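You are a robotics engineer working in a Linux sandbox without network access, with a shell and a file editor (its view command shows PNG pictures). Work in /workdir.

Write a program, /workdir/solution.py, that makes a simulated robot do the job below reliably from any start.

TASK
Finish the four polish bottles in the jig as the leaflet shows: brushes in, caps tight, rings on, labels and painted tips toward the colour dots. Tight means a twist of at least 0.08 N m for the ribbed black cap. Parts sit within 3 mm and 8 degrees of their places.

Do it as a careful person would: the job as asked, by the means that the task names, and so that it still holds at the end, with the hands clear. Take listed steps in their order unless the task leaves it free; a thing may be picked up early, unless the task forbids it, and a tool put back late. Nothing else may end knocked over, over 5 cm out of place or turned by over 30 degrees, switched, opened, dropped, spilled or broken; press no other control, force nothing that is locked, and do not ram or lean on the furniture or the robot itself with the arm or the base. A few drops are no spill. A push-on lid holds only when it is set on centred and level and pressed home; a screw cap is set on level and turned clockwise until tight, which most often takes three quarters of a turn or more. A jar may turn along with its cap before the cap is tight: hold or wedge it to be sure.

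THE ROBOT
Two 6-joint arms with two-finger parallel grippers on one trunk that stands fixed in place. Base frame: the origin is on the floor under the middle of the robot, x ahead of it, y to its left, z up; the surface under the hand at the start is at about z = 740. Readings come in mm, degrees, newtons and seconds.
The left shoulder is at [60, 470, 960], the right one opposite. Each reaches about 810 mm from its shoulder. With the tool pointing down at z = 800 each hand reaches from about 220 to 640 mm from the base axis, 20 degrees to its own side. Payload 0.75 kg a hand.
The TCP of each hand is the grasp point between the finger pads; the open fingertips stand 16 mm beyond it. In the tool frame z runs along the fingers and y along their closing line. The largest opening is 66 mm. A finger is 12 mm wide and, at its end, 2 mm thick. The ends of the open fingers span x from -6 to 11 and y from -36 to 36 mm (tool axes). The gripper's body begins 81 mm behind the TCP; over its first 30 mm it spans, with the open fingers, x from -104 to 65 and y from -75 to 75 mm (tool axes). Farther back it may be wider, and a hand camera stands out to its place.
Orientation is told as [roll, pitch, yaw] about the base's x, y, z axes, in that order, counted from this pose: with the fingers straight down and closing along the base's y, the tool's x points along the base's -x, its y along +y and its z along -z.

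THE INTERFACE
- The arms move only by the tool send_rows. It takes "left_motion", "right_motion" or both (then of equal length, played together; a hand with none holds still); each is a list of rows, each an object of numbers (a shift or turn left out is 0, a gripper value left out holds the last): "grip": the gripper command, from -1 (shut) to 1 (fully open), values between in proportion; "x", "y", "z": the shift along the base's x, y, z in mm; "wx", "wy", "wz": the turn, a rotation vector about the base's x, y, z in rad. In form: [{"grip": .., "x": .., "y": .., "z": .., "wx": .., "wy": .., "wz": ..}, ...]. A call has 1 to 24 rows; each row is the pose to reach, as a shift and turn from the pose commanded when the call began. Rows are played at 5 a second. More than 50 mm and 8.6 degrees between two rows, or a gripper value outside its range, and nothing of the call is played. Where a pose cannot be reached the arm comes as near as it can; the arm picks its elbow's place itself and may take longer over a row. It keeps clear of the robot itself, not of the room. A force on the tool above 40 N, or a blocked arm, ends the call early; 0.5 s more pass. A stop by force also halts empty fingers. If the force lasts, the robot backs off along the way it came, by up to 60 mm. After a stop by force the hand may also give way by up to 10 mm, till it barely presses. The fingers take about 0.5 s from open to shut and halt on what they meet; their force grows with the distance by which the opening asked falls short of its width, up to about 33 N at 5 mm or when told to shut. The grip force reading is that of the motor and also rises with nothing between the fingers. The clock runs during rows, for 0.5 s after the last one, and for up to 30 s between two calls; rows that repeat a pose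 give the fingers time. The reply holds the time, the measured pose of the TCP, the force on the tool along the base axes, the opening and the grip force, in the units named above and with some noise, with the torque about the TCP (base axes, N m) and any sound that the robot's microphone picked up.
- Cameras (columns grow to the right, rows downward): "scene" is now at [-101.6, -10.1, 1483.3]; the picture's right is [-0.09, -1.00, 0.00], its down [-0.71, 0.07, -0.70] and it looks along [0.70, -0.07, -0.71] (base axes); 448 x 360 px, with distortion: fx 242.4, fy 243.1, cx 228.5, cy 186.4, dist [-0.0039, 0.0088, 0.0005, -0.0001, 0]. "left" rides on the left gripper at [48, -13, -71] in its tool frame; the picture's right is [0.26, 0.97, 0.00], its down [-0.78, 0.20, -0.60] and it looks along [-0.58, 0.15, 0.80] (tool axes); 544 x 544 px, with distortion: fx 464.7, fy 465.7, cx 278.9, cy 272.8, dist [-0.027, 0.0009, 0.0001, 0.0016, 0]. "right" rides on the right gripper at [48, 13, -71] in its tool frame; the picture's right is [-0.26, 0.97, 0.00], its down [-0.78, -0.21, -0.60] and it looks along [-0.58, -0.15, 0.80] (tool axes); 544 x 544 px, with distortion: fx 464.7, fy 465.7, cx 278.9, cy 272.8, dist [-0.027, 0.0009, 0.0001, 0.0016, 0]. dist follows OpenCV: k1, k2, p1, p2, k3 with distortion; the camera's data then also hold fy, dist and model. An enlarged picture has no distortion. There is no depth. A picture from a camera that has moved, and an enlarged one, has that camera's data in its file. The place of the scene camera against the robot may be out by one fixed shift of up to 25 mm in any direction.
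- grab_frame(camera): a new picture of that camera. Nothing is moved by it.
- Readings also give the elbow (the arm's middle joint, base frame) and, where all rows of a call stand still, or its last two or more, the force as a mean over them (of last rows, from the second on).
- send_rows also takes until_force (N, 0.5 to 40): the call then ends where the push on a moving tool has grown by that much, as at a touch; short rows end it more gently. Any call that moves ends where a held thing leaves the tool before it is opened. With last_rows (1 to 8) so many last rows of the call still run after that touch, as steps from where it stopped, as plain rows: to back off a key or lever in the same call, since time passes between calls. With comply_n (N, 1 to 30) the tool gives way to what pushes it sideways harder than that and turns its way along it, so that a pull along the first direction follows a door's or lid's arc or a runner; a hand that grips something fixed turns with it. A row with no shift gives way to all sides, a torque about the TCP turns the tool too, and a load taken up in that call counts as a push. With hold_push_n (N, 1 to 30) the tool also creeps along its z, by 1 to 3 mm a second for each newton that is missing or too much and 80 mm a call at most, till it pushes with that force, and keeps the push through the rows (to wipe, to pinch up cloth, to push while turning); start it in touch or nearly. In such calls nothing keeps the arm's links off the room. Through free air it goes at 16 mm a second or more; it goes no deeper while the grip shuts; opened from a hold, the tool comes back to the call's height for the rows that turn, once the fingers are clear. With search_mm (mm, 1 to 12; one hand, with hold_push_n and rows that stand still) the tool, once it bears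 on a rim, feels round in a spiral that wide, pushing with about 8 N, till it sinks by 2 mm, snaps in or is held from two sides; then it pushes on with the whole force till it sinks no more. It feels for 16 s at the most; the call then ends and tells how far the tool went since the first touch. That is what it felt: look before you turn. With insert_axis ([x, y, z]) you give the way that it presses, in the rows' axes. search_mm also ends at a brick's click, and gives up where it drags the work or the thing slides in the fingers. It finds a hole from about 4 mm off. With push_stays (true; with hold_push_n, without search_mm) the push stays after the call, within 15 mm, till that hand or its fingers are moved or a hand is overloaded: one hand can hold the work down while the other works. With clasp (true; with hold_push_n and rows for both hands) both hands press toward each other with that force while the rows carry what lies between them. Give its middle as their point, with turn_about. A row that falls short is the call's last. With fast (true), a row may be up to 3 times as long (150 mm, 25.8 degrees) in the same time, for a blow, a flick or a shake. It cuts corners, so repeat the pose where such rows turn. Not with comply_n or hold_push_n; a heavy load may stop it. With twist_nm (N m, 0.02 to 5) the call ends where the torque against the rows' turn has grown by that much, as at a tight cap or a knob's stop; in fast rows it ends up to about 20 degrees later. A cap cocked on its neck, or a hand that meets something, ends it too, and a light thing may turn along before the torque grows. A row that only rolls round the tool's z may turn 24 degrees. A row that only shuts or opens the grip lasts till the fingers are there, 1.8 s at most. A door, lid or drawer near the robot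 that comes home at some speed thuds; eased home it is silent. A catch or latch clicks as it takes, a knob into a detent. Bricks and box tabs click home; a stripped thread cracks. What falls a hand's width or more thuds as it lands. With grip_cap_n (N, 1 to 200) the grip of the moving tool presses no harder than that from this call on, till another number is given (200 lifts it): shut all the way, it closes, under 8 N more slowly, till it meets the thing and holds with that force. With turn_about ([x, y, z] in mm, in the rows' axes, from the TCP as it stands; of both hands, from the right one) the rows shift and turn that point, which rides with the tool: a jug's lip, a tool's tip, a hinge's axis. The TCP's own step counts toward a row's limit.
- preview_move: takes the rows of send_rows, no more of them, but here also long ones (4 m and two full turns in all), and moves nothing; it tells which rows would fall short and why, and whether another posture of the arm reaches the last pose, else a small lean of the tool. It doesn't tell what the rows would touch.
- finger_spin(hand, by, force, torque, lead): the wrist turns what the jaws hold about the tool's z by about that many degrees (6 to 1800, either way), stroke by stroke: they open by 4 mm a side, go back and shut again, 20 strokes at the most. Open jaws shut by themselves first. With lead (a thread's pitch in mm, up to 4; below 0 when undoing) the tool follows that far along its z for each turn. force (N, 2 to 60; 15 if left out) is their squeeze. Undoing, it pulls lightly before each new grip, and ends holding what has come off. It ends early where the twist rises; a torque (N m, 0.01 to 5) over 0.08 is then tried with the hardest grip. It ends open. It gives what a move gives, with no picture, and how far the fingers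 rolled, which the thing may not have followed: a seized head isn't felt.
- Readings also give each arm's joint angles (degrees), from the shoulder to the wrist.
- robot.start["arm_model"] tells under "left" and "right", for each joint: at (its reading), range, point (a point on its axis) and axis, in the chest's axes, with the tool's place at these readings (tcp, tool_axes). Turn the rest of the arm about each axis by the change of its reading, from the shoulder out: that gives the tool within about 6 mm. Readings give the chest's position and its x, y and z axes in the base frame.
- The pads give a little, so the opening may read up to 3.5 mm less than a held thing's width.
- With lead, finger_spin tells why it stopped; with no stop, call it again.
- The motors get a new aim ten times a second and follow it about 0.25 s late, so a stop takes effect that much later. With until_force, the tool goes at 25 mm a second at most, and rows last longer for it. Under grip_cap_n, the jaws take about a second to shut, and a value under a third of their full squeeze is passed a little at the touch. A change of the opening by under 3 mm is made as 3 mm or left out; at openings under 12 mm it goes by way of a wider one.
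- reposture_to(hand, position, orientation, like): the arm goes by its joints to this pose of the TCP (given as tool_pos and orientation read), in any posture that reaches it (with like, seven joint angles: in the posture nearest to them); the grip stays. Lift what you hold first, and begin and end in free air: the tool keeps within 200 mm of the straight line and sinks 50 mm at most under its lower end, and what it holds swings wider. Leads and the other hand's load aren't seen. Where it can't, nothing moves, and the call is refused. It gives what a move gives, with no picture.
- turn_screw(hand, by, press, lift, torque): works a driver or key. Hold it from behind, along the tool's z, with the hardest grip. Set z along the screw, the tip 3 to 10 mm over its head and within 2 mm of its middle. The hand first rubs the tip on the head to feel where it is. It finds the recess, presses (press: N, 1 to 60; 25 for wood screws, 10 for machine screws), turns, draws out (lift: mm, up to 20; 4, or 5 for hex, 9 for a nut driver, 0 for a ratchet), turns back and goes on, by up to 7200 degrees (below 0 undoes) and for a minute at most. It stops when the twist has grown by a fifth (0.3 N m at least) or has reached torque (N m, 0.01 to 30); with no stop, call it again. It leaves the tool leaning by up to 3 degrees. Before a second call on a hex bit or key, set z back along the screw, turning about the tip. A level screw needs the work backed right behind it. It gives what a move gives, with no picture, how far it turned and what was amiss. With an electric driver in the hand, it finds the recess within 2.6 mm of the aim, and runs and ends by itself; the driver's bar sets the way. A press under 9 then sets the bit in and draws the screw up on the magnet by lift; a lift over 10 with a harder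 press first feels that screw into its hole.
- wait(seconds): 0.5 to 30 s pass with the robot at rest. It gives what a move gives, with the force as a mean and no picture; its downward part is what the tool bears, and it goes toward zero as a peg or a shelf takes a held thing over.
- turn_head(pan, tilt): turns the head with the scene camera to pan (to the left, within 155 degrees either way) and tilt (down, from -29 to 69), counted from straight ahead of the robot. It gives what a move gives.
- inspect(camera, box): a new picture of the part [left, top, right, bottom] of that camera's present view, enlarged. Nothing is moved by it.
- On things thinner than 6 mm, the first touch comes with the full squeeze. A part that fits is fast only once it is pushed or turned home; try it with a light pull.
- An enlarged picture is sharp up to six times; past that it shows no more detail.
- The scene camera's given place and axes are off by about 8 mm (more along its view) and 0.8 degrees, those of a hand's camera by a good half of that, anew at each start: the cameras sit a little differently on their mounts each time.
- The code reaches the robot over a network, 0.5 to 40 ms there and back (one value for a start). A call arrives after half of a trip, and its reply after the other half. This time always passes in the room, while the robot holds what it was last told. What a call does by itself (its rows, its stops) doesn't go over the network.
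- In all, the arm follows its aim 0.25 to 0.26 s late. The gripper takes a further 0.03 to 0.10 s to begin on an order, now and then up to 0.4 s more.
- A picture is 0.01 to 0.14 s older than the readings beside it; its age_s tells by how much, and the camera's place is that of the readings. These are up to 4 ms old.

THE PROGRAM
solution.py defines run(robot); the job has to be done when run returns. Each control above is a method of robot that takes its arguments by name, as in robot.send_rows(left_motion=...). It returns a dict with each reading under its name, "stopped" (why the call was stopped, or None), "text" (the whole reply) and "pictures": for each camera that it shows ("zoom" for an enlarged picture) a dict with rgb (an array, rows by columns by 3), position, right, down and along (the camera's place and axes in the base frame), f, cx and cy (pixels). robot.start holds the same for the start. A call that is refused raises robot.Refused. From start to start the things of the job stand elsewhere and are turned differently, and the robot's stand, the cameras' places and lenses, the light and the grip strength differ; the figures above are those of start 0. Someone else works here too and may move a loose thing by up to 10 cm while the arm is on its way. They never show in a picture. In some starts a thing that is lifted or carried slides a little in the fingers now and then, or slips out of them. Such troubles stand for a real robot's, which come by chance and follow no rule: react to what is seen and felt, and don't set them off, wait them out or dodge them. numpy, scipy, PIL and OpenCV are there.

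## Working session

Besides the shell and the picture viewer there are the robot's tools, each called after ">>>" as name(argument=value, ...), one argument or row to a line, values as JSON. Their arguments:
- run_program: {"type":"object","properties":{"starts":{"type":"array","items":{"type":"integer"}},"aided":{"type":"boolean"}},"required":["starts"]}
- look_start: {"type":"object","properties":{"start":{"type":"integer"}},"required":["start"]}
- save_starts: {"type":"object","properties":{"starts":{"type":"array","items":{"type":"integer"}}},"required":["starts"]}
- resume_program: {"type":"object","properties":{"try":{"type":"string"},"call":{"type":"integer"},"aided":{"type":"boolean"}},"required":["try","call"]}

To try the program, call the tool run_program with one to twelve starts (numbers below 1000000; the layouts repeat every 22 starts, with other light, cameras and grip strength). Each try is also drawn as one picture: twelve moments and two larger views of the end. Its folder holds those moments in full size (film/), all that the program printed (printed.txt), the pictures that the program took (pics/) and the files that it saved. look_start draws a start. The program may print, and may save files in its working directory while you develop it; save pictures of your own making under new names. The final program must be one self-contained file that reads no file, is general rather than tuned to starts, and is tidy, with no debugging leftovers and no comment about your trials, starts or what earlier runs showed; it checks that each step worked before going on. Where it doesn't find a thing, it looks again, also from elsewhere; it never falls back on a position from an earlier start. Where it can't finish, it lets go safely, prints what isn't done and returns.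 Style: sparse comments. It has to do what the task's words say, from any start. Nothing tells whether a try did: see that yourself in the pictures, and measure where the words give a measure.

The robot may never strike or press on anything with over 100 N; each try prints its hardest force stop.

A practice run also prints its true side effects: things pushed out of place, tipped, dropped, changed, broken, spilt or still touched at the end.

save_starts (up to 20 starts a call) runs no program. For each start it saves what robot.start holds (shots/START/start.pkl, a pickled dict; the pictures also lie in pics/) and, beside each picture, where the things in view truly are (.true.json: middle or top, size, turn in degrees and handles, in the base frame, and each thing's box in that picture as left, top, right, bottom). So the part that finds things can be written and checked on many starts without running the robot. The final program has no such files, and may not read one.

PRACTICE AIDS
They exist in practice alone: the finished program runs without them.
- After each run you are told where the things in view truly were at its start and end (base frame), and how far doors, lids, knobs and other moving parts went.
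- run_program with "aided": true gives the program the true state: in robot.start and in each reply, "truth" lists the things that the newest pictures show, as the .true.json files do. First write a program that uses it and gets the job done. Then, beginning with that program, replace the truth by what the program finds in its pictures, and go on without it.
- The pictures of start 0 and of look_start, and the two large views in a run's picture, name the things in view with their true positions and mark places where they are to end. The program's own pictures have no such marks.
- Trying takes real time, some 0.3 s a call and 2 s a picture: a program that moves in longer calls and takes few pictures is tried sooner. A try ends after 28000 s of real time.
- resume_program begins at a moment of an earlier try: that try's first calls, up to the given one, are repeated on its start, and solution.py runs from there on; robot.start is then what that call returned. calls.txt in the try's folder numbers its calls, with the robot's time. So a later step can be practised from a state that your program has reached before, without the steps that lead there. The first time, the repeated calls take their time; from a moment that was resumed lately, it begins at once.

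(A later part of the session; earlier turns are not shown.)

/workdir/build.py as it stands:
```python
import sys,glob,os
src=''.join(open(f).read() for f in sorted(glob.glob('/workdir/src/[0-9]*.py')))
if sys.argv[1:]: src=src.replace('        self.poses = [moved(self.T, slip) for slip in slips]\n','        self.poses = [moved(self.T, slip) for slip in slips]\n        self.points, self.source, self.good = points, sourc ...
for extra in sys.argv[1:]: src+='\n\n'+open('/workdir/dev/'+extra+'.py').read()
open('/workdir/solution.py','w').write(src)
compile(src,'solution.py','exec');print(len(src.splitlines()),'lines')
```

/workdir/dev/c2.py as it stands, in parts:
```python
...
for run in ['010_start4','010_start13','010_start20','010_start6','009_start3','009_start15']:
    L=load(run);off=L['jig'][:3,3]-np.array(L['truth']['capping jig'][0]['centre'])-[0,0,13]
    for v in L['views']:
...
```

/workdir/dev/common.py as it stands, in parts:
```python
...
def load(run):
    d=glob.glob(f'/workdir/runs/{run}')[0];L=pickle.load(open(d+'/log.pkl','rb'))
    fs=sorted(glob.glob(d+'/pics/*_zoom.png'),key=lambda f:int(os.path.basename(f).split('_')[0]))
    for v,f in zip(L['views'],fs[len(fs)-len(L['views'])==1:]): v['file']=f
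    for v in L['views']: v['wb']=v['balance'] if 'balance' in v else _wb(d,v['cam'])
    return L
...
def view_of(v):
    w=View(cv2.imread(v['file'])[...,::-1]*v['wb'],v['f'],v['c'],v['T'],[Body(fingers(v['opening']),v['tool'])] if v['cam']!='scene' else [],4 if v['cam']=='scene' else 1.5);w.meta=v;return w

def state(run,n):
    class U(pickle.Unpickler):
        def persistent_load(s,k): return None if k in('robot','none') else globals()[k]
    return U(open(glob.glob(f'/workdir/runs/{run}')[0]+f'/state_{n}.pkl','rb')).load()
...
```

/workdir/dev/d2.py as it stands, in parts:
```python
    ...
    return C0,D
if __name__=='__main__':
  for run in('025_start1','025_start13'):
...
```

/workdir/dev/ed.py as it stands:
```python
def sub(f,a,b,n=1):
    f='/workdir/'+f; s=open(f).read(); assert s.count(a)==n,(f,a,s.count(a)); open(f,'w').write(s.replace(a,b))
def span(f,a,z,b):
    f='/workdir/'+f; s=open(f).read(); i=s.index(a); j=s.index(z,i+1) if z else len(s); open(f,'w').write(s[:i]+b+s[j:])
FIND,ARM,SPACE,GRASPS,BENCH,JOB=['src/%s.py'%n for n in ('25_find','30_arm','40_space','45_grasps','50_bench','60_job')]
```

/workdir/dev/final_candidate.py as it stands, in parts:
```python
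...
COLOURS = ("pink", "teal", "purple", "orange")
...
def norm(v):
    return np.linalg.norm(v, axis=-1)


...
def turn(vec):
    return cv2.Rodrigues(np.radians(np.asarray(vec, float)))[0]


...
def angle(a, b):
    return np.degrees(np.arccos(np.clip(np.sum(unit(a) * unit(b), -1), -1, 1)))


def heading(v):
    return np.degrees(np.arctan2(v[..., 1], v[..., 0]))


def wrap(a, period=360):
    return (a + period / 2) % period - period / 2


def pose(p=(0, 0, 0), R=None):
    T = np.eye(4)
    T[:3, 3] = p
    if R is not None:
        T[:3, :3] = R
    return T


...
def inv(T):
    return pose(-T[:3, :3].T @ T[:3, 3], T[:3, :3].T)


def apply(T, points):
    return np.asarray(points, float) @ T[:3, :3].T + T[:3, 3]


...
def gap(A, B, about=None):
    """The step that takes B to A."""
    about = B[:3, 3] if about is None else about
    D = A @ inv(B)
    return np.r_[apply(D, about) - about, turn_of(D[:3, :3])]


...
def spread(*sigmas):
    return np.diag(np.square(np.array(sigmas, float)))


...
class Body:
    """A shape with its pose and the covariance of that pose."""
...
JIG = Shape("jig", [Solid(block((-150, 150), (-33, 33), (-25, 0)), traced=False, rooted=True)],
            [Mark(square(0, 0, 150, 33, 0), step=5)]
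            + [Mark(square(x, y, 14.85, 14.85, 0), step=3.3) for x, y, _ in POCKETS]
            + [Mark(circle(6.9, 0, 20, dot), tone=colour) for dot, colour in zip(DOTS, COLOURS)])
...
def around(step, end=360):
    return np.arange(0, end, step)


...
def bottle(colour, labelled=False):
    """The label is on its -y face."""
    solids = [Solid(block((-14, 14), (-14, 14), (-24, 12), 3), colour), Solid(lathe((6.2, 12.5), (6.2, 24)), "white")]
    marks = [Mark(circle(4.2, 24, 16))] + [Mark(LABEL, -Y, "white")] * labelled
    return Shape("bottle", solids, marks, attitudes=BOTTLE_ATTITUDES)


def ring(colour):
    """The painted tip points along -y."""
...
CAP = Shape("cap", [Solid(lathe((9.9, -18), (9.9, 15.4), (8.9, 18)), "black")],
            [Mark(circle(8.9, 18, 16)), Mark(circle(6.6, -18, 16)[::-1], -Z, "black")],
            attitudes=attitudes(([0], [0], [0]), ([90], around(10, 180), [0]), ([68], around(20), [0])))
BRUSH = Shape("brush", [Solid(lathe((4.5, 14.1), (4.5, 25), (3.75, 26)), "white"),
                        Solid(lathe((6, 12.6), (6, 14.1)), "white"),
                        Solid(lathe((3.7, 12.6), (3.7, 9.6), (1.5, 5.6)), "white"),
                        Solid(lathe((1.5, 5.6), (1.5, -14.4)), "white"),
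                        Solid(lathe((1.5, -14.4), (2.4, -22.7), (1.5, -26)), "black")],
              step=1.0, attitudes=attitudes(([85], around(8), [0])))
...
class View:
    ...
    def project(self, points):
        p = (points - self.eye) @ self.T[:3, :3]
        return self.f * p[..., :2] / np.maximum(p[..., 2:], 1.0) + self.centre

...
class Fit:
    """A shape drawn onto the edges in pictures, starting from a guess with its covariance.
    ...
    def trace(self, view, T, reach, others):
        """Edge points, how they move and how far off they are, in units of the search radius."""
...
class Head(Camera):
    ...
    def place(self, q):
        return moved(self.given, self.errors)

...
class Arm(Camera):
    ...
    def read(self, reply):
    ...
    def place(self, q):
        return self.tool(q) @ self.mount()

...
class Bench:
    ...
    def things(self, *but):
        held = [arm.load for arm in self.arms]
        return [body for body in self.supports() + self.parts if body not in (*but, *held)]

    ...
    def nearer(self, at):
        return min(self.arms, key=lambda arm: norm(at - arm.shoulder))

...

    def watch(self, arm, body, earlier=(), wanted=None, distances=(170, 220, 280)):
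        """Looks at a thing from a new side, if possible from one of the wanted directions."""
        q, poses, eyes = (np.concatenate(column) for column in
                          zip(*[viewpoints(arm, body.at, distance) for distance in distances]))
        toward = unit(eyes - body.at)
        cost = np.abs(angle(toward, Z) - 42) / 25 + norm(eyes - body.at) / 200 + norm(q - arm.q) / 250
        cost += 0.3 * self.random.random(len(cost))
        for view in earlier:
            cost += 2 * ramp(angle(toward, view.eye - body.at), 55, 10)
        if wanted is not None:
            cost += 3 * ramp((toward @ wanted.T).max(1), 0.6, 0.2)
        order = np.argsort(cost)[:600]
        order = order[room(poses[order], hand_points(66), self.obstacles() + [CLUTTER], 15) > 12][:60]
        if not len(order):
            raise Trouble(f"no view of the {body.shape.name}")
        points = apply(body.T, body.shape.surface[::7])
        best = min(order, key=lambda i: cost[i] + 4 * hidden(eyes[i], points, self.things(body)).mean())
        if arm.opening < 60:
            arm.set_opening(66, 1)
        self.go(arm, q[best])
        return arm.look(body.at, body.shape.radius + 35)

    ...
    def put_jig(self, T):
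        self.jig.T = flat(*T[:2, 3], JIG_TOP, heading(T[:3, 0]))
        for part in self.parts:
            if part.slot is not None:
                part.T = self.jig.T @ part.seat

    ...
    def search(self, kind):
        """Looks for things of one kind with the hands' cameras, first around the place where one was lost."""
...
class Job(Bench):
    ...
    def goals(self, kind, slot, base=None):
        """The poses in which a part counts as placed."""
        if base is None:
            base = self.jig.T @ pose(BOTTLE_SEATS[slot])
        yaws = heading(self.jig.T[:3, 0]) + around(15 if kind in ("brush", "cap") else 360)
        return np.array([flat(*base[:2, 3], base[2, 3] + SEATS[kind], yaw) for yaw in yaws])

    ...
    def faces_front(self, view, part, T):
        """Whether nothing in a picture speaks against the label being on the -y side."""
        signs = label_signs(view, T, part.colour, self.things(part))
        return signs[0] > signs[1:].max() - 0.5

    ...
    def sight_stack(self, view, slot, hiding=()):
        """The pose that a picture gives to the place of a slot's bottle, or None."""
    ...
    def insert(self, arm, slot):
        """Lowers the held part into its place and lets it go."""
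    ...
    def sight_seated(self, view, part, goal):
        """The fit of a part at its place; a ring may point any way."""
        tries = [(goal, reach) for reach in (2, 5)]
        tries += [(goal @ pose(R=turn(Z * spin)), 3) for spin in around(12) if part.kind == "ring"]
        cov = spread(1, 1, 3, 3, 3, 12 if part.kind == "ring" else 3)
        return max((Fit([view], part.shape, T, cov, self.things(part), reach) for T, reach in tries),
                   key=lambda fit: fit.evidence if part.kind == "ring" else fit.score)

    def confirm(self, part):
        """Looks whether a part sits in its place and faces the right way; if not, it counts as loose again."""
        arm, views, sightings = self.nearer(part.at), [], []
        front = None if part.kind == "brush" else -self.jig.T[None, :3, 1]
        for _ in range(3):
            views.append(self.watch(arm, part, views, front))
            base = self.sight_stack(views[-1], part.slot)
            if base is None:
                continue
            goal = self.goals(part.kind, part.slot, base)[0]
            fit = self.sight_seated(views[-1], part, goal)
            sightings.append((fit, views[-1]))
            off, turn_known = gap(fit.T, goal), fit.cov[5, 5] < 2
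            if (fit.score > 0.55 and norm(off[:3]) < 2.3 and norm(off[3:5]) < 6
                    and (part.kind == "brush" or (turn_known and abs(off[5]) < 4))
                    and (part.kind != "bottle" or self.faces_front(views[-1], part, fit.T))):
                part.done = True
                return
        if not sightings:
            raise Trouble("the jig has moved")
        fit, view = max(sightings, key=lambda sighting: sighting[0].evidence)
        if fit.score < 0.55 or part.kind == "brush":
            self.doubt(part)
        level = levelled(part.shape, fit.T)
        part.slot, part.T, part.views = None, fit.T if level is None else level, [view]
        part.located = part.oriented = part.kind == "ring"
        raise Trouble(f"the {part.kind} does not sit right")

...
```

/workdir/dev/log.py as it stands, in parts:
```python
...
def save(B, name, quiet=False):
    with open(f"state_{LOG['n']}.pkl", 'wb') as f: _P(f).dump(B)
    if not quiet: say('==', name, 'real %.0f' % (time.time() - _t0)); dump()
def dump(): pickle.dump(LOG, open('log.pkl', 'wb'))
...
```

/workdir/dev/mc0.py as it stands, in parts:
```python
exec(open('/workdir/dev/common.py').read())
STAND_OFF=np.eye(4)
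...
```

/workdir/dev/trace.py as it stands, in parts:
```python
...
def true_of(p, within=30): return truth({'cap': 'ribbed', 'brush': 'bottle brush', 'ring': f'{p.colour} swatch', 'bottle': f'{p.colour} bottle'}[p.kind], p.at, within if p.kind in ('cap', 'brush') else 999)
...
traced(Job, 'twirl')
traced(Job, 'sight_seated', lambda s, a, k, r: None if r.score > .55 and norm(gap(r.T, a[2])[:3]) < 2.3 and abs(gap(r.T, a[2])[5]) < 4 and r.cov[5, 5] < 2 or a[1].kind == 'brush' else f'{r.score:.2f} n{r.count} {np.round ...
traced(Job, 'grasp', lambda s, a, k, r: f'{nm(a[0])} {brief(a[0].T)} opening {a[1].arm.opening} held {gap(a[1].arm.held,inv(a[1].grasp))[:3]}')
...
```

```bash
cd /workdir && cat > dev/ringyaw.py <<'EOF'
exec(open('/workdir/dev/common.py').read())
import re
out=[]
runs=sorted(os.path.basename(d) for d in glob.glob('/workdir/runs/04[0-4]_start*'))[int(sys.argv[1])::2]
for run in runs:
    try: L=load(run)
    except Exception as e: continue
    ns=sorted(int(re.search(r'state_(\d+)',f)[1]) for f in glob.glob(f'/workdir/runs/{run}/state_*.pkl'))
    for i,v in enumerate(L['views']):
        if v['tag'] not in('watch','grasp') or not v['truth']: continue
        tr={t['name']:t for t in v['truth']}
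        w=None
        for slot,c in enumerate(COLOURS):
            t=tr.get(f'{c} swatch ring'); b=tr.get(f'square {c} bottle')
            if not t or not b or abs(t['centre'][2]-790)>1: continue
            w=w or view_of(v)
            if norm(w.project(np.array([*b['centre'][:2],790.]))/w.size-.5)>.2: continue
            B=state(run,max(n for n in ns if n<=v['n']))
            part=next(p for p in B.parts if p.kind=='ring' and p.colour==c)
            w.camera=B.arms[v['cam']=='right']; w.q=v['q']
            part.slot=slot; part.seat=inv(B.jig.T)@B.goals('ring',slot)[0]; B.put_jig(B.jig.T)
            base=B.sight_stack(w,slot)
            if base is None: continue
            goal=B.goals('ring',slot,base)[0]
            jy=tr['capping jig']['yaw'] if 'capping jig' in tr else b['yaw']
            out.append(dict(run=run,i=i,slot=slot,true=wrap(t['yaw']-jy),goal=goal,others=B.things(part),meta=v,jig=B.jig.T))
for o in out: o['others']=[(b.shape.name,b.shape.tone,b.T) for b in o['others']]
pickle.dump(out,open(f'/tmp/ry{sys.argv[1]}.pkl','wb')); print(len(out))
EOF
(python3 dev/ringyaw.py 0 & python3 dev/ringyaw.py 1; wait) 2>&1 | tail
```

```text
Traceback (most recent call last):
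  File "/workdir/dev/ringyaw.py", line 19, in <module>
    part=next(p for p in B.parts if p.kind=='ring' and p.colour==c)
StopIteration
168
```

```bash
cd /workdir && sed -i "s/part=next(p for p in B.parts if p.kind=='ring' and p.colour==c)/part=next((p for p in B.parts if p.kind=='ring' and p.colour==c),None)\n            if not part: continue/" dev/ringyaw.py && python3 dev/ringyaw.py 0 && cat > dev/ringyaw2.py <<'EOF'
exec(open('/workdir/dev/common.py').read())
D=pickle.load(open('/tmp/ry0.pkl','rb'))+pickle.load(open('/tmp/ry1.pkl','rb'))
def bodies(o): return [Body({'jig':JIG,'cap':CAP,'brush':BRUSH,'bottle':bottle(t),'ring':ring(t)}[n],T) for n,t,T in o['others'] if n!='board']
def seated(w,o,cov,shape,others):
    goal=o['goal']
    tries=[(goal,r) for r in (2,5)]+[(goal@pose(R=turn(Z*s)),3) for s in around(12) if abs(wrap(s-o['true']))<30]
    return max((Fit([w],shape,T,cov,others,r) for T,r in tries),key=lambda f:f.evidence)
if __name__=='__main__':
  R=[]
  for o in D[int(sys.argv[1])::2]:
    w=view_of(o['meta']); shape=ring(COLOURS[o['slot']]); others=bodies(o)
    e=apply(inv(o['goal']),w.eye); row=[D.index(o) if 0 else 0,angle(e,Z),wrap(heading(e)+90),o['true']]
    for cov in (spread(1,1,3,3,3,12),spread(1,1,.7,.5,.5,12)):
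        f=seated(w,o,cov,shape,others); row+=[wrap(gap(f.T,o['goal'])[5]-o['true']),f.cov[5,5],f.score,f.count]
    R.append(row)
  np.save(f'/tmp/rr{sys.argv[1]}.npy',np.array(R))
EOF
(python3 dev/ringyaw2.py 0 & python3 dev/ringyaw2.py 1; wait) 2>&1 | tail -5; python3 - <<'EOF'
import numpy as np
R=np.vstack([np.load('/tmp/rr0.npy'),np.load('/tmp/rr1.npy')]); print(len(R))
for name,k in(('loose',4),('level',8)):
  print(name)
  for lo,hi in((0,25),(25,35),(35,45),(45,55),(55,90)):
    for a,b in((0,30),(30,70),(70,110),(110,181)):
        m=(R[:,1]>=lo)&(R[:,1]<hi)&(abs(R[:,2])>=a)&(abs(R[:,2])<b)
        if m.sum()>1: e=R[m,k]; print(f' slant {lo}-{hi} az {a}-{b} n {m.sum()} rms {np.sqrt((e**2).mean()):.1f} max {abs(e).max():.1f} var {np.median(R[m,k+1]):.2f} score {np.median(R[m,k+2]):.2f} n {np.median(R[m,k+3]):.0f}')
EOF
```

```text
168
Traceback (most recent call last):
  File "/workdir/dev/ringyaw2.py", line 2, in <module>
    D=pickle.load(open('/tmp/ry0.pkl','rb'))+pickle.load(open('/tmp/ry1.pkl','rb'))
                                                         ~~~~^^^^^^^^^^^^^^^^^^^^^
FileNotFoundError: [Errno 2] No such file or directory: '/tmp/ry1.pkl'Traceback (most recent call last):
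  File "<stdin>", line 2, in <module>
    fid = stack.enter_context(open(os.fspath(file), "rb"))
                              ~~~~^^^^^^^^^^^^^^^^^^^^^^^
FileNotFoundError: [Errno 2] No such file or directory: '/tmp/rr0.npy'
```

```bash
cd /workdir && python3 dev/ringyaw.py 1 && (python3 dev/ringyaw2.py 0 & python3 dev/ringyaw2.py 1; wait) 2>&1 | tail -5; cat > dev/ringyaw3.py <<'EOF'
import numpy as np
R=np.vstack([np.load('/tmp/rr0.npy'),np.load('/tmp/rr1.npy')]); print(len(R))
for lo,hi in((0,25),(25,38),(38,48),(48,90)):
    for a,b in((0,30),(30,70),(70,110),(110,181)):
        m=(R[:,1]>=lo)&(R[:,1]<hi)&(abs(R[:,2])>=a)&(abs(R[:,2])<b)
        if m.sum()>1: print(f'slant {lo}-{hi} az {a}-{b} n {m.sum():3d}',*[f'| rms {np.sqrt((R[m,k]**2).mean()):.1f} max {abs(R[m,k]).max():4.1f} var {np.median(R[m,k+1]):.2f} sc {np.median(R[m,k+2]):.2f} n {np.median(R[m,k+3]):.0f}' for k in range(4,R.shape[1],4)])
EOF
python3 dev/ringyaw3.py
```

```text
169
337
slant 0-25 az 0-30 n   6 | rms 0.9 max  1.7 var 0.16 sc 0.80 n 26 | rms 0.9 max  1.7 var 0.06 sc 0.79 n 27
slant 0-25 az 30-70 n   2 | rms 0.5 max  0.6 var 0.23 sc 0.89 n 27 | rms 0.3 max  0.3 var 0.17 sc 0.87 n 26
slant 0-25 az 110-181 n  10 | rms 0.5 max  0.9 var 0.23 sc 0.90 n 22 | rms 0.4 max  0.8 var 0.09 sc 0.91 n 22
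slant 25-38 az 0-30 n   6 | rms 9.6 max 21.2 var 144.00 sc 0.00 n 0 | rms 4.4 max 10.6 var 144.00 sc 0.00 n 0
slant 38-48 az 0-30 n 215 | rms 7.4 max 27.1 var 0.19 sc 0.83 n 17 | rms 7.4 max 25.3 var 0.11 sc 0.81 n 16
slant 38-48 az 30-70 n  13 | rms 0.9 max  1.6 var 0.18 sc 0.84 n 25 | rms 0.8 max  1.5 var 0.10 sc 0.76 n 25
slant 38-48 az 70-110 n   2 | rms 0.9 max  1.2 var 1.69 sc 0.83 n 36 | rms 0.5 max  0.8 var 0.33 sc 0.75 n 36
slant 38-48 az 110-181 n   2 | rms 0.1 max  0.1 var 0.22 sc 0.90 n 36 | rms 0.2 max  0.3 var 0.17 sc 0.80 n 36
slant 48-90 az 0-30 n   4 | rms 13.2 max 25.1 var 6.55 sc 0.81 n 15 | rms 10.8 max 21.5 var 6.15 sc 0.81 n 14
slant 48-90 az 30-70 n  75 | rms 5.5 max 30.4 var 0.39 sc 0.82 n 29 | rms 4.0 max 21.6 var 0.24 sc 0.79 n 29
```

```bash
cd /workdir && python3 - <<'EOF'
import glob,re,pickle,numpy as np,ast
n=0;bad=[];ends=[]
for f in sorted(glob.glob('runs/04[0-4]_start*/log.txt')):
    d=f[:-8]
    try: L=pickle.load(open(d+'/log.pkl','rb'))
    except Exception: continue
    last={}
    for v in L['views']:
        for t in v['truth'] or []: last[t['name']]=t
    for t in L.get('last',[]): last[t['name']]=t
    conf={}
    for l in open(f):
        m=re.search(r'confirm OK (\w+)-ring \d (\[.*\]) jig',l)
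        if m and m[2]!='[]': conf[m[1]]=ast.literal_eval(m[2])[0][1]
    for c in('pink','teal','purple','orange'):
        if c[:3] in conf:
            e=last[c+' swatch ring']['yaw']; n+=1; ends.append((e-last['capping jig']['yaw']+180)%360-180)
            if abs(e-conf[c[:3]])>1: bad.append((d,c,conf[c[:3]],e))
print(n,bad); print(np.unique(np.abs(ends),return_counts=True))
R=np.vstack([np.load('/tmp/rr0.npy'),np.load('/tmp/rr1.npy')])
for lo,hi in((0,14),(14,18),(18,22),(22,26),(26,99)):
    m=(R[:,7]>=lo)&(R[:,7]<hi)&(R[:,6]>.55)&(R[:,5]<2); e=abs(R[m,4]); print(lo,hi,m.sum(),np.percentile(e,[50,90,100]).round(1) if m.any() else '')
m=(R[:,7]>=20)&(R[:,6]>.55)&(R[:,5]<2)&(abs(R[:,4])>2.5); print(R[m].round(1)[:,1:8])
EOF
```

```text
147 []
(array([0., 1., 2., 3., 4., 5.]), array([92, 41,  4,  5,  2,  3]))
0 14 23 [ 0.9 19.  24. ]
14 18 42 [ 0.5  1.5 17.5]
18 22 61 [0.5 1.  1.3]
22 26 39 [0.6 1.  1.9]
26 99 84 [0.9 1.9 4.3]
[[ 65.2  43.5   1.   -2.8   0.4   0.9  31. ]
 [ 66.4  48.5   0.   -3.5   1.2   0.8  31. ]
 [ 62.   46.  -13.   -4.3   0.9   0.8  37. ]
 [ 65.2  44.4  -6.   -4.3   0.6   0.8  33. ]]
```

```bash
cd /workdir && cat > dev/e1.py <<'EOF'
import sys; sys.path.insert(0,'dev')
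from ed import *
sub(BENCH, "wanted=None, distances=(170, 220, 280)):", "wanted=None, slant=42, distances=(170, 220, 280)):")
sub(BENCH, "np.abs(angle(toward, Z) - 42) / 25", "np.abs(angle(toward, Z) - slant) / 25")
span(JOB, "        arm, views, sightings = self.nearer(part.at), [], []\n", "        if not sightings:", '''        arm, views, sightings = self.nearer(part.at), [], []
        front = -self.jig.T[None, :3, 1] if part.kind == "bottle" else None
        slant = 10 if part.kind == "ring" else 42  # from the side, a ring's tip blends in with its bottle
        for _ in range(3):
            views.append(self.watch(arm, part, views, front, slant))
            base = self.sight_stack(views[-1], part.slot)
            if base is None:
                continue
            goal = self.goals(part.kind, part.slot, base)[0]
            fit = self.sight_seated(views[-1], part, goal)
            sightings.append((fit, views[-1]))
            if fit.score < 0.55 or fit.count < 18 or (part.kind != "brush" and fit.cov[5, 5] > 2):
                continue
            off = gap(fit.T, goal)
            if part.kind == "ring" and abs(off[5]) > 3:
                break
            if norm(off[:3]) < 2.3 and norm(off[3:5]) < 6 and (
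                    part.kind != "bottle" or (abs(off[5]) < 4 and self.faces_front(views[-1], part, fit.T))):
                part.done = True
                return
''')
EOF
python3 dev/e1.py && cat > dev/t1.py <<'EOF'
import sys; sys.argv=['x']
exec(open('/workdir/dev/ringyaw2.py').read().split("if __name__")[0])
for o in D:
    w=view_of(o['meta']); e=apply(inv(o['goal']),w.eye)
    if angle(e,Z)<30:
        f=seated(w,o,spread(1,1,3,3,3,12),ring(COLOURS[o['slot']]),bodies(o)); print('%.0f %4.0f'%(angle(e,Z),wrap(heading(e)+90)),np.round(gap(f.T,o['goal']),1),o['true'],f.count,'%.2f'%f.score)
import re
for run in ('044_start122','044_start126','043_start136','044_start127'):
    n=max(int(re.search(r'state_(\d+)',f)[1]) for f in glob.glob(f'/workdir/runs/{run}/state_*.pkl'))
    B=state(run,n); out=[]
    for p in B.parts:
        if p.kind=='ring':
            arm=B.nearer(p.at); views=[]
            def go(a,q): a.q=q
            B.go=go; arm.opening=66
            class V: pass
            def look(*a): v=V(); v.eye=arm.place(arm.q)[:3,3]; return v
            arm.look=look
            for k in range(3):
                views.append(B.watch(arm,p,views,None,10)); e=apply(inv(p.T),views[-1].eye); out.append('%.0f/%.0f/%.0f'%(angle(e,Z),wrap(heading(e)+90),norm(e)))
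            out.append('|')
    print(run,*out)
EOF
python3 dev/t1.py; cat > dev/t2.py <<'EOF'
import glob,pickle,collections,numpy as np
C=collections.defaultdict(list)
for f in sorted(glob.glob('/workdir/runs/044_start*/log.pkl')):
    for v in pickle.load(open(f,'rb'))['views']:
        fs=v.get('fits',[])
        if v['tag']=='watch' and fs and fs[0][0]=='jig' and fs[-1][0] in('bottle','brush'): C[fs[-1][0]].append(len(fs[-1][1]))
print({k:np.percentile(v,[0,10,50]) for k,v in C.items()})
EOF
python3 dev/t2.py
```

```text
20  125 [  0.7  -0.    0.1   0.3  -0.6 -30.3] -30.0 26 0.92
20   70 [-0.2  1.3 -0.1  0.5 -0.3 55.3] 55.0 31 0.86
19 -177 [-0.3  0.1  0.1 -0.1 -0.2 -8.4] -8.0 20 0.90
19 -141 [ 0.1 -0.3  0.3  0.1 -0.  15.9] 15.0 22 0.80
20   41 [ 0.1  0.5  0.5  1.  -0.2 60.4] 61.0 23 0.91
22  149 [  0.8  -0.2   0.6  -0.1  -0.7 -11.5] -11.0 25 0.92
20    1 [  0.2   0.2  -0.1   0.8  -0.3 -17.9] -18.0 26 0.62
21  171 [ 0.2  0.   1.2 -0.1 -0.5  5.1] 5.0 19 0.89
21  165 [-0.1 -0.4  0.8  0.3 -0.4  0.5] 1.0 22 0.90
19   27 [-0.1 -0.1  0.3  0.1 -0.2  7.9] 7.0 22 0.91
20 -179 [ 0.4 -0.5  1.1  0.5 -0.6 15.1] 15.0 21 0.90
21  127 [  0.2   0.3  -0.3  -0.    0.1 -29.3] -30.0 22 0.91
23 -133 [ 0.8 -0.1  0.9 -0.5  0.1 14.7] 15.0 26 0.83
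22   -4 [  0.6   0.4   0.8  -0.1  -0.2 -30.7] -29.0 26 0.63
23 -100 [ 0.1 -0.1 -0.2  0.5  0.2 55.5] 55.0 18 0.89
22  -24 [-0.1 -0.7  0.2 -0.5 -0.6 -9.3] -9.0 28 0.89
23   13 [-0.8  1.1  0.3  0.5 -0.1 -7.6] -7.0 32 0.70
22  -18 [-0.3 -0.5  0.4 -0.7 -0.8 -6.6] -6.0 27 0.89
20 -148 [-0.1  0.6  0.6 -0.4 -0.4 16.2] 16.0 26 0.92
044_start122 9/-49/170 25/110/170 51/6/170 | 13/41/170 36/-123/170 51/-34/170 | 10/122/170 21/-48/170 52/48/170 | 13/52/220 32/-118/170 47/-14/170 |
044_start126 13/-12/170 20/-139/170 42/94/170 | 18/54/170 37/-119/170 48/-44/170 | 12/37/170 39/-128/170 53/-47/170 | 10/-131/170 42/46/170 40/-44/170 |
043_start136 13/38/170 37/-128/170 43/-45/170 | 10/40/170 20/-128/170 47/120/170 | 10/40/170 23/-122/170 51/152/170 | 10/40/170 27/-120/170 50/121/170 |
044_start127 10/-19/170 33/120/170 41/-127/170 | 13/48/170 42/-117/170 41/-27/170 | 9/49/170 25/-129/170 52/-22/170 | 9/29/170 44/-120/170 51/-25/170 |
{'bottle': array([87., 87., 88.]), 'brush': array([18., 19., 20.])}
```

```bash
cd /workdir && cat > dev/e1.py <<'EOF'
import sys; sys.path.insert(0,'dev')
from ed import *
sub(JOB, """            if fit.score < 0.55 or fit.count < 18 or (part.kind != "brush" and fit.cov[5, 5] > 2):
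""", """            if fit.score < 0.55 or (part.kind != "brush" and (fit.count < 18 or fit.cov[5, 5] > 2)):
""")
sub(JOB, """            if norm(off[:3]) < 2.3 and norm(off[3:5]) < 6 and (
                    part.kind != "bottle" or (abs(off[5]) < 4 and self.faces_front(views[-1], part, fit.T))):
""", """            facing = part.kind != "bottle" or (abs(off[5]) < 4 and self.faces_front(views[-1], part, fit.T))
            if facing and norm(off[:3]) < 2.3 and norm(off[3:5]) < 6:
""")
sub('dev/trace.py', """None if r.score > .55 and norm(gap(r.T, a[2])[:3]) < 2.3 and abs(gap(r.T, a[2])[5]) < 4 and r.cov[5, 5] < 2 or a[1].kind == 'brush' else f'{r.score:.2f} n{r.count} {np.round(gap(r.T, a[2]), 1)} {r.cov[5, 5]:.1f}')""",
 """None if a[1].kind != 'ring' else f'{r.score:.2f} n{r.count} {np.round(gap(r.T, a[2]), 1)} {r.cov[5, 5]:.1f} slant {angle(a[0].eye - a[1].at, Z):.0f} true {[wrap(t[1] - heading(s.jig.T[:3, 0])).round() for t in true_of(a[1])]}')""")
EOF
python3 dev/e1.py && grep -n "def confirm" -A32 src/60_job.py && python3 build.py log trace && cat dev/askew.py
```

```text
331:    def confirm(self, part):
332-        """Looks whether a part sits in its place and faces the right way; if not, it counts as loose again."""
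333-        arm, views, sightings = self.nearer(part.at), [], []
334-        front = -self.jig.T[None, :3, 1] if part.kind == "bottle" else None
335-        slant = 10 if part.kind == "ring" else 42  # from the side, a ring's tip blends in with its bottle
336-        for _ in range(3):
337-            views.append(self.watch(arm, part, views, front, slant))
338-            base = self.sight_stack(views[-1], part.slot)
339-            if base is None:
340-                continue
341-            goal = self.goals(part.kind, part.slot, base)[0]
342-            fit = self.sight_seated(views[-1], part, goal)
343-            sightings.append((fit, views[-1]))
344-            if fit.score < 0.55 or (part.kind != "brush" and (fit.count < 18 or fit.cov[5, 5] > 2)):
345-                continue
346-            off = gap(fit.T, goal)
347-            if part.kind == "ring" and abs(off[5]) > 3:
348-                break
349-            facing = part.kind != "bottle" or (abs(off[5]) < 4 and self.faces_front(views[-1], part, fit.T))
350-            if facing and norm(off[:3]) < 2.3 and norm(off[3:5]) < 6:
351-                part.done = True
352-                return
353-        if not sightings:
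354-            raise Trouble("the jig has moved")
355-        fit, view = max(sightings, key=lambda sighting: sighting[0].evidence)
356-        if fit.score < 0.55 or part.kind == "brush":
357-            self.doubt(part)
358-        level = levelled(part.shape, fit.T)
359-        part.slot, part.T, part.views = None, fit.T if level is None else level, [view]
360-        part.located = part.oriented = part.kind == "ring"
361-        raise Trouble(f"the {part.kind} does not sit right")
362-
363-    def doubt(self, part):
2542 lines
_ta = Job.take_aim if isinstance(Job, type) else None
def take_aim(self, arm, slot, above):
    T = _ta(self, arm, slot, above)
    if arm.load.kind == 'ring' and arm.load.grasped < 3 and not getattr(arm.load, 'twirled', 0):
        U = moved(T, np.r_[0, 0, 0, 0, 0, (15, -30, 55, -8)[slot]], (T @ arm.held)[:3, 3])
        if within_limits(arm.joints(U)) and within_limits(arm.joints(shifted(U, Z * 55))): return U
    return T
Job.take_aim = take_aim
```

>>> run_program(
  starts=[1017,1019,132,133,134,135,137,138],
  aided=true,
)

```text
start 1017: the program ran to its end; ended at 2361 s after 1498 calls; force stops 0; side effects: none; picture: runs/046_start1017/film.png
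truly, at the start (base frame, mm): capping jig middle [530.0, 61.0, 752.0], turned 42.0 degrees; square pink bottle middle [493.0, 342.0, 772.0], turned 163.0 degrees; bottle brush middle [477.0, -209.0, 778.0], turned -90.0 degrees; pink swatch ring middle [585.0, 376.0, 753.0], turned -38.0 degrees; square teal bottle middle [514.0, 421.0, 754.0], turned -81.0 degrees; bottle brush middle [543.0, -209.0, 778.0], turned -90.0 degrees; teal swatch ring middle [680.0, 329.0, 753.0], turned 56.0 degrees; square purple bottle middle [485.0, 261.0, 772.0], turned -42.0 degrees; bottle brush middle [609.0, -209.0, 778.0], turned -90.0 degrees; purple swatch ring middle [641.0, 402.0, 747.0], turned -176.0 degrees; square orange bottle middle [553.0, 294.0, 772.0], turned 67.0 degrees; bottle brush middle [675.0, -209.0, 778.0], turned -90.0 degrees; orange swatch ring middle [556.0, 223.0, 749.0], turned -62.0 degrees; ribbed black cap middle [444.0, -129.0, 750.0], turned -49.0 degrees; ribbed black cap middle [518.0, -258.0, 758.0], turned 133.0 degrees; ribbed black cap middle [498.0, -304.0, 758.0], turned 132.0 degrees
truly, at the end (base frame, mm): capping jig middle [354.0, -20.0, 752.0], turned 58.0 degrees; square pink bottle middle [295.0, -110.0, 773.0], turned 58.0 degrees; pink swatch ring middle [303.0, -117.0, 790.0], turned 56.0 degrees; square teal bottle middle [333.0, -49.0, 773.0], turned 58.0 degrees; teal swatch ring middle [342.0, -56.0, 790.0], turned 59.0 degrees; square purple bottle middle [371.0, 13.0, 773.0], turned 58.0 degrees; purple swatch ring middle [380.0, 8.0, 790.0], turned 58.0 degrees; square orange bottle middle [408.0, 74.0, 773.0], turned 58.0 degrees; orange swatch ring middle [417.0, 69.0, 790.0], turned 58.0 degrees; ribbed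 black cap middle [371.0, 13.0, 803.0], turned 163.0 degrees; ribbed black cap middle [333.0, -49.0, 803.0], turned -56.0 degrees; ribbed black cap middle [295.0, -110.0, 803.0], turned 100.0 degrees; ribbed black cap middle [408.0, 74.0, 803.0], turned -104.0 degrees; black powder jar middle [446.0, -490.0, 761.0], turned -90.0 degrees; purple powder jar middle [446.0, -555.0, 761.0], turned -90.0 degrees; yellow powder jar middle [511.0, -490.0, 761.0], turned -90.0 degrees
All four bottles are finished.

start 1019: the program ran to its end; ended at 2019 s after 1285 calls; force stops 0; side effects: none; picture: runs/046_start1019/film.png
truly, at the start (base frame, mm): capping jig middle [548.0, -37.0, 752.0], turned 168.0 degrees; square pink bottle middle [620.0, 267.0, 772.0], turned -88.0 degrees; bottle brush middle [477.0, -209.0, 778.0], turned -90.0 degrees; pink swatch ring middle [628.0, 226.0, 751.0], turned 89.0 degrees; square teal bottle middle [488.0, 263.0, 772.0], turned -88.0 degrees; bottle brush middle [543.0, -209.0, 778.0], turned -90.0 degrees; teal swatch ring middle [704.0, 275.0, 753.0], turned 8.0 degrees; square purple bottle middle [562.0, 312.0, 772.0], turned 131.0 degrees; bottle brush middle [609.0, -209.0, 778.0], turned -90.0 degrees; purple swatch ring middle [494.0, 390.0, 747.0], turned -137.0 degrees; square orange bottle middle [554.0, 265.0, 772.0], turned -88.0 degrees; bottle brush middle [675.0, -209.0, 778.0], turned -90.0 degrees; orange swatch ring middle [580.0, 392.0, 748.0], turned 134.0 degrees; ribbed black cap middle [505.0, -294.0, 758.0], turned 21.0 degrees; ribbed black cap middle [563.0, -359.0, 750.0], turned 92.0 degrees; ribbed black cap middle [444.0, -286.0, 758.0], turned 4.0 degrees
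truly, at the end (base frame, mm): capping jig middle [344.0, 13.0, 752.0], turned 116.0 degrees; square pink bottle middle [389.0, -85.0, 773.0], turned 117.0 degrees; pink swatch ring middle [398.0, -80.0, 790.0], turned 119.0 degrees; square teal bottle middle [357.0, -20.0, 773.0], turned 115.0 degrees; teal swatch ring middle [367.0, -15.0, 790.0], turned 116.0 degrees; square purple bottle middle [326.0, 45.0, 773.0], turned 115.0 degrees; purple swatch ring middle [335.0, 50.0, 790.0], turned 117.0 degrees; square orange bottle middle [294.0, 109.0, 773.0], turned 116.0 degrees; bottle brush middle [294.0, 109.0, 785.0], turned -49.0 degrees; orange swatch ring middle [579.0, 393.0, 748.0], turned 134.0 degrees; ribbed black cap middle [326.0, 45.0, 803.0], turned -93.0 degrees; ribbed black cap middle [348.0, -291.0, 758.0], turned 135.0 degrees; ribbed black cap middle [357.0, -20.0, 803.0], turned -51.0 degrees; ribbed black cap middle [389.0, -85.0, 803.0], turned -16.0 degrees; black powder jar middle [446.0, -490.0, 761.0], turned -90.0 degrees; purple powder jar middle [446.0, -555.0, 761.0], turned -90.0 degrees
Not done (the cap has moved): cap of the orange place, ring of the orange place.

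start 132: the program ran to its end; ended at 2010 s after 1334 calls; force stops 0; side effects: none; picture: runs/046_start132/film.png
truly, at the start (base frame, mm): capping jig middle [527.0, 71.0, 752.0], turned -37.0 degrees; square pink bottle middle [625.0, 238.0, 772.0], turned 152.0 degrees; bottle brush middle [477.0, -209.0, 778.0], turned -90.0 degrees; pink swatch ring middle [542.0, 348.0, 753.0], turned -90.0 degrees; square teal bottle middle [477.0, 272.0, 772.0], turned -90.0 degrees; bottle brush middle [543.0, -209.0, 778.0], turned -90.0 degrees; teal swatch ring middle [713.0, 373.0, 753.0], turned -60.0 degrees; square purple bottle middle [702.0, 277.0, 772.0], turned 101.0 degrees; bottle brush middle [609.0, -209.0, 778.0], turned -90.0 degrees; purple swatch ring middle [476.0, 348.0, 753.0], turned -90.0 degrees; square orange bottle middle [623.0, 296.0, 772.0], turned 150.0 degrees; bottle brush middle [675.0, -209.0, 778.0], turned -90.0 degrees; orange swatch ring middle [538.0, 293.0, 753.0], turned -14.0 degrees; ribbed black cap middle [396.0, -312.0, 750.0], turned -11.0 degrees; ribbed black cap middle [530.0, -243.0, 758.0], turned 138.0 degrees; ribbed black cap middle [432.0, -276.0, 755.0], turned 119.0 degrees
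truly, at the end (base frame, mm): capping jig middle [327.0, 26.0, 752.0], turned -75.0 degrees; square pink bottle middle [301.0, 131.0, 773.0], turned -76.0 degrees; pink swatch ring middle [291.0, 129.0, 790.0], turned -75.0 degrees; square teal bottle middle [320.0, 61.0, 773.0], turned -75.0 degrees; teal swatch ring middle [310.0, 58.0, 790.0], turned -75.0 degrees; square purple bottle middle [339.0, -8.0, 773.0], turned -75.0 degrees; purple swatch ring middle [329.0, -11.0, 790.0], turned -75.0 degrees; square orange bottle middle [358.0, -78.0, 773.0], turned -75.0 degrees; orange swatch ring middle [348.0, -81.0, 790.0], turned -75.0 degrees; ribbed black cap middle [301.0, 131.0, 803.0], turned 156.0 degrees; ribbed black cap middle [358.0, -78.0, 803.0], turned 129.0 degrees; ribbed black cap middle [320.0, 61.0, 803.0], turned -89.0 degrees; ribbed black cap middle [339.0, -8.0, 803.0], turned -37.0 degrees; black powder jar middle [446.0, -490.0, 761.0], turned -90.0 degrees; purple powder jar middle [446.0, -555.0, 761.0], turned -90.0 degrees; yellow powder jar middle [511.0, -490.0, 761.0], turned -90.0 degrees
All four bottles are finished.

start 133: the program ran to its end; ended at 1972 s after 1280 calls; force stops 0; side effects: none; picture: runs/046_start133/film.png
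truly, at the start (base frame, mm): capping jig middle [538.0, 131.0, 752.0], turned 13.0 degrees; square pink bottle middle [609.0, 272.0, 772.0], turned -90.0 degrees; bottle brush middle [477.0, -209.0, 778.0], turned -90.0 degrees; pink swatch ring middle [542.0, 348.0, 753.0], turned -90.0 degrees; square teal bottle middle [477.0, 272.0, 772.0], turned -90.0 degrees; bottle brush middle [543.0, -209.0, 778.0], turned -90.0 degrees; teal swatch ring middle [686.0, 369.0, 753.0], turned 0.0 degrees; square purple bottle middle [669.0, 243.0, 772.0], turned -24.0 degrees; bottle brush middle [609.0, -209.0, 778.0], turned -90.0 degrees; purple swatch ring middle [476.0, 348.0, 753.0], turned -90.0 degrees; square orange bottle middle [543.0, 272.0, 772.0], turned -90.0 degrees; bottle brush middle [675.0, -209.0, 778.0], turned -90.0 degrees; orange swatch ring middle [608.0, 348.0, 753.0], turned -90.0 degrees; ribbed black cap middle [496.0, -156.0, 754.0], turned 46.0 degrees; ribbed black cap middle [427.0, -161.0, 750.0], turned 153.0 degrees; ribbed black cap middle [459.0, -339.0, 750.0], turned -56.0 degrees
truly, at the end (base frame, mm): capping jig middle [353.0, -14.0, 752.0], turned 60.0 degrees; square pink bottle middle [297.0, -106.0, 773.0], turned 60.0 degrees; pink swatch ring middle [307.0, -111.0, 790.0], turned 60.0 degrees; square teal bottle middle [332.0, -44.0, 773.0], turned 60.0 degrees; teal swatch ring middle [341.0, -51.0, 790.0], turned 58.0 degrees; square purple bottle middle [369.0, 19.0, 773.0], turned 60.0 degrees; purple swatch ring middle [378.0, 14.0, 790.0], turned 59.0 degrees; square orange bottle middle [405.0, 81.0, 773.0], turned 60.0 degrees; orange swatch ring middle [415.0, 76.0, 790.0], turned 60.0 degrees; ribbed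 black cap middle [405.0, 81.0, 803.0], turned 180.0 degrees; ribbed black cap middle [369.0, 19.0, 803.0], turned -10.0 degrees; ribbed black cap middle [297.0, -106.0, 803.0], turned 180.0 degrees; ribbed black cap middle [332.0, -44.0, 803.0], turned -44.0 degrees; black powder jar middle [446.0, -490.0, 761.0], turned -90.0 degrees; purple powder jar middle [446.0, -555.0, 761.0], turned -90.0 degrees; yellow powder jar middle [511.0, -490.0, 761.0], turned -90.0 degrees
All four bottles are finished.

start 134: the program ran to its end; ended at 2009 s after 1318 calls; force stops 0; side effects: none; picture: runs/046_start134/film.png
truly, at the start (base frame, mm): capping jig middle [552.0, -5.0, 752.0], turned 156.0 degrees; square pink bottle middle [614.0, 304.0, 772.0], turned -18.0 degrees; bottle brush middle [472.0, -197.0, 778.0], turned -90.0 degrees; pink swatch ring middle [673.0, 313.0, 753.0], turned 88.0 degrees; square teal bottle middle [477.0, 272.0, 772.0], turned -90.0 degrees; bottle brush middle [538.0, -197.0, 778.0], turned -90.0 degrees; teal swatch ring middle [708.0, 381.0, 754.0], turned -9.0 degrees; square purple bottle middle [557.0, 323.0, 772.0], turned -68.0 degrees; bottle brush middle [604.0, -196.0, 778.0], turned -90.0 degrees; purple swatch ring middle [620.0, 365.0, 753.0], turned -82.0 degrees; square orange bottle middle [552.0, 241.0, 772.0], turned 4.0 degrees; bottle brush middle [670.0, -196.0, 778.0], turned -90.0 degrees; orange swatch ring middle [538.0, 385.0, 754.0], turned -14.0 degrees; ribbed black cap middle [491.0, -252.0, 758.0], turned 108.0 degrees; ribbed black cap middle [539.0, -269.0, 766.0], turned -90.0 degrees; ribbed black cap middle [493.0, -395.0, 750.0], turned -85.0 degrees
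truly, at the end (base frame, mm): capping jig middle [338.0, -2.0, 752.0], turned 110.0 degrees; square pink bottle middle [372.0, -105.0, 773.0], turned 110.0 degrees; pink swatch ring middle [382.0, -102.0, 790.0], turned 110.0 degrees; square teal bottle middle [348.0, -36.0, 773.0], turned 110.0 degrees; teal swatch ring middle [358.0, -33.0, 790.0], turned 110.0 degrees; square purple bottle middle [324.0, 31.0, 773.0], turned 110.0 degrees; purple swatch ring middle [334.0, 36.0, 790.0], turned 109.0 degrees; square orange bottle middle [299.0, 99.0, 773.0], turned 110.0 degrees; orange swatch ring middle [309.0, 104.0, 790.0], turned 109.0 degrees; ribbed black cap middle [324.0, 31.0, 803.0], turned -134.0 degrees; ribbed black cap middle [299.0, 99.0, 803.0], turned -132.0 degrees; ribbed black cap middle [348.0, -36.0, 803.0], turned 74.0 degrees; ribbed black cap middle [372.0, -105.0, 803.0], turned 103.0 degrees; black powder jar middle [446.0, -490.0, 761.0], turned -90.0 degrees; purple powder jar middle [446.0, -555.0, 761.0], turned -90.0 degrees; yellow powder jar middle [511.0, -490.0, 761.0], turned -90.0 degrees
All four bottles are finished.

start 135: the program ran to its end; ended at 1929 s after 1279 calls; force stops 0; side effects: none; picture: runs/046_start135/film.png
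truly, at the start (base frame, mm): capping jig middle [566.0, 30.0, 752.0], turned -90.0 degrees; square pink bottle middle [526.0, 223.0, 769.0], turned -46.0 degrees; pink swatch ring middle [551.0, 301.0, 753.0], turned -105.0 degrees; square teal bottle middle [476.0, 293.0, 772.0], turned 149.0 degrees; bottle brush middle [543.0, -209.0, 778.0], turned -90.0 degrees; teal swatch ring middle [674.0, 348.0, 753.0], turned -90.0 degrees; square purple bottle middle [630.0, 297.0, 772.0], turned -136.0 degrees; bottle brush middle [609.0, -209.0, 778.0], turned -90.0 degrees; purple swatch ring middle [477.0, 364.0, 753.0], turned -95.0 degrees; square orange bottle middle [648.0, 203.0, 754.0], turned -142.0 degrees; bottle brush middle [675.0, -209.0, 778.0], turned -90.0 degrees; orange swatch ring middle [575.0, 400.0, 747.0], turned -176.0 degrees; ribbed black cap middle [544.0, -291.0, 758.0], turned -129.0 degrees; ribbed black cap middle [398.0, -200.0, 750.0], turned -2.0 degrees; ribbed black cap middle [483.0, -264.0, 758.0], turned 65.0 degrees; ribbed black cap middle [675.0, -281.0, 766.0], turned -90.0 degrees
truly, at the end (base frame, mm): capping jig middle [326.0, -23.0, 752.0], turned -83.0 degrees; square pink bottle middle [316.0, 84.0, 773.0], turned -83.0 degrees; pink swatch ring middle [305.0, 82.0, 790.0], turned -83.0 degrees; square teal bottle middle [324.0, 14.0, 773.0], turned -83.0 degrees; teal swatch ring middle [315.0, 13.0, 790.0], turned -83.0 degrees; square purple bottle middle [333.0, -58.0, 773.0], turned -83.0 degrees; purple swatch ring middle [323.0, -59.0, 790.0], turned -85.0 degrees; square orange bottle middle [341.0, -130.0, 773.0], turned -82.0 degrees; orange swatch ring middle [329.0, -130.0, 790.0], turned -84.0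 degrees; ribbed black cap middle [333.0, -58.0, 803.0], turned -37.0 degrees; ribbed black cap middle [316.0, 84.0, 803.0], turned 175.0 degrees; ribbed black cap middle [324.0, 14.0, 803.0], turned -20.0 degrees; ribbed black cap middle [341.0, -130.0, 803.0], turned 155.0 degrees; black powder jar middle [446.0, -490.0, 761.0], turned -90.0 degrees; purple powder jar middle [446.0, -555.0, 761.0], turned -90.0 degrees; yellow powder jar middle [511.0, -490.0, 761.0], turned -90.0 degrees
All four bottles are finished.

start 137: the program ran to its end; ended at 2106 s after 1357 calls; force stops 0; side effects: none; picture: runs/046_start137/film.png
truly, at the start (base frame, mm): capping jig middle [530.0, 61.0, 752.0], turned 42.0 degrees; square pink bottle middle [493.0, 342.0, 772.0], turned 163.0 degrees; bottle brush middle [477.0, -209.0, 778.0], turned -90.0 degrees; pink swatch ring middle [585.0, 376.0, 753.0], turned -38.0 degrees; square teal bottle middle [514.0, 422.0, 754.0], turned -81.0 degrees; bottle brush middle [543.0, -209.0, 778.0], turned -90.0 degrees; teal swatch ring middle [680.0, 329.0, 753.0], turned 56.0 degrees; square purple bottle middle [485.0, 261.0, 772.0], turned -42.0 degrees; bottle brush middle [609.0, -209.0, 778.0], turned -90.0 degrees; purple swatch ring middle [641.0, 403.0, 747.0], turned -176.0 degrees; square orange bottle middle [553.0, 294.0, 772.0], turned 67.0 degrees; bottle brush middle [675.0, -209.0, 778.0], turned -90.0 degrees; orange swatch ring middle [556.0, 223.0, 749.0], turned -62.0 degrees; ribbed black cap middle [445.0, -129.0, 750.0], turned -49.0 degrees; ribbed black cap middle [518.0, -258.0, 758.0], turned 133.0 degrees; ribbed black cap middle [499.0, -304.0, 758.0], turned 132.0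 degrees
truly, at the end (base frame, mm): capping jig middle [357.0, -14.0, 752.0], turned 60.0 degrees; square pink bottle middle [300.0, -107.0, 773.0], turned 60.0 degrees; pink swatch ring middle [310.0, -112.0, 790.0], turned 59.0 degrees; square teal bottle middle [336.0, -44.0, 773.0], turned 60.0 degrees; teal swatch ring middle [345.0, -51.0, 790.0], turned 57.0 degrees; square purple bottle middle [372.0, 19.0, 773.0], turned 60.0 degrees; purple swatch ring middle [381.0, 14.0, 790.0], turned 58.0 degrees; square orange bottle middle [408.0, 81.0, 773.0], turned 60.0 degrees; orange swatch ring middle [416.0, 76.0, 790.0], turned 60.0 degrees; ribbed black cap middle [372.0, 19.0, 803.0], turned -152.0 degrees; ribbed black cap middle [336.0, -44.0, 803.0], turned -35.0 degrees; ribbed black cap middle [300.0, -107.0, 803.0], turned 1.0 degrees; ribbed black cap middle [408.0, 81.0, 803.0], turned -96.0 degrees; black powder jar middle [446.0, -490.0, 761.0], turned -90.0 degrees; purple powder jar middle [446.0, -555.0, 761.0], turned -90.0 degrees; yellow powder jar middle [511.0, -490.0, 761.0], turned -90.0 degrees
All four bottles are finished.

start 138: the program ran to its end; ended at 2102 s after 1344 calls; force stops 0; side effects: none; picture: runs/046_start138/film.png
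truly, at the start (base frame, mm): capping jig middle [566.0, -39.0, 752.0], turned -6.0 degrees; square pink bottle middle [645.0, 267.0, 772.0], turned 3.0 degrees; bottle brush middle [477.0, -209.0, 778.0], turned -90.0 degrees; pink swatch ring middle [542.0, 348.0, 753.0], turned -90.0 degrees; square teal bottle middle [466.0, 195.0, 754.0], turned -99.0 degrees; bottle brush middle [543.0, -209.0, 778.0], turned -90.0 degrees; teal swatch ring middle [635.0, 395.0, 749.0], turned 108.0 degrees; square purple bottle middle [705.0, 300.0, 772.0], turned 171.0 degrees; bottle brush middle [609.0, -209.0, 778.0], turned -90.0 degrees; purple swatch ring middle [476.0, 348.0, 753.0], turned -90.0 degrees; square orange bottle middle [707.0, 354.0, 772.0], turned 112.0 degrees; bottle brush middle [675.0, -209.0, 778.0], turned -90.0 degrees; orange swatch ring middle [554.0, 290.0, 753.0], turned 142.0 degrees; ribbed black cap middle [532.0, -367.0, 750.0], turned 108.0 degrees; ribbed black cap middle [531.0, -170.0, 757.0], turned 84.0 degrees; ribbed black cap middle [448.0, -244.0, 758.0], turned -89.0 degrees
truly, at the end (base frame, mm): capping jig middle [345.0, -8.0, 752.0], turned 74.0 degrees; square pink bottle middle [311.0, -111.0, 773.0], turned 74.0 degrees; pink swatch ring middle [322.0, -114.0, 790.0], turned 74.0 degrees; square teal bottle middle [332.0, -42.0, 773.0], turned 74.0 degrees; teal swatch ring middle [342.0, -46.0, 790.0], turned 72.0 degrees; square purple bottle middle [352.0, 28.0, 773.0], turned 74.0 degrees; purple swatch ring middle [362.0, 27.0, 790.0], turned 74.0 degrees; square orange bottle middle [372.0, 97.0, 773.0], turned 74.0 degrees; orange swatch ring middle [382.0, 93.0, 790.0], turned 74.0 degrees; ribbed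 black cap middle [352.0, 28.0, 803.0], turned -166.0 degrees; ribbed black cap middle [311.0, -111.0, 803.0], turned 1.0 degrees; ribbed black cap middle [332.0, -42.0, 803.0], turned -61.0 degrees; ribbed black cap middle [372.0, 97.0, 803.0], turned -61.0 degrees; black powder jar middle [446.0, -490.0, 761.0], turned -90.0 degrees; purple powder jar middle [446.0, -555.0, 761.0], turned -90.0 degrees; yellow powder jar middle [511.0, -490.0, 761.0], turned -90.0 degrees
All four bottles are finished.
```

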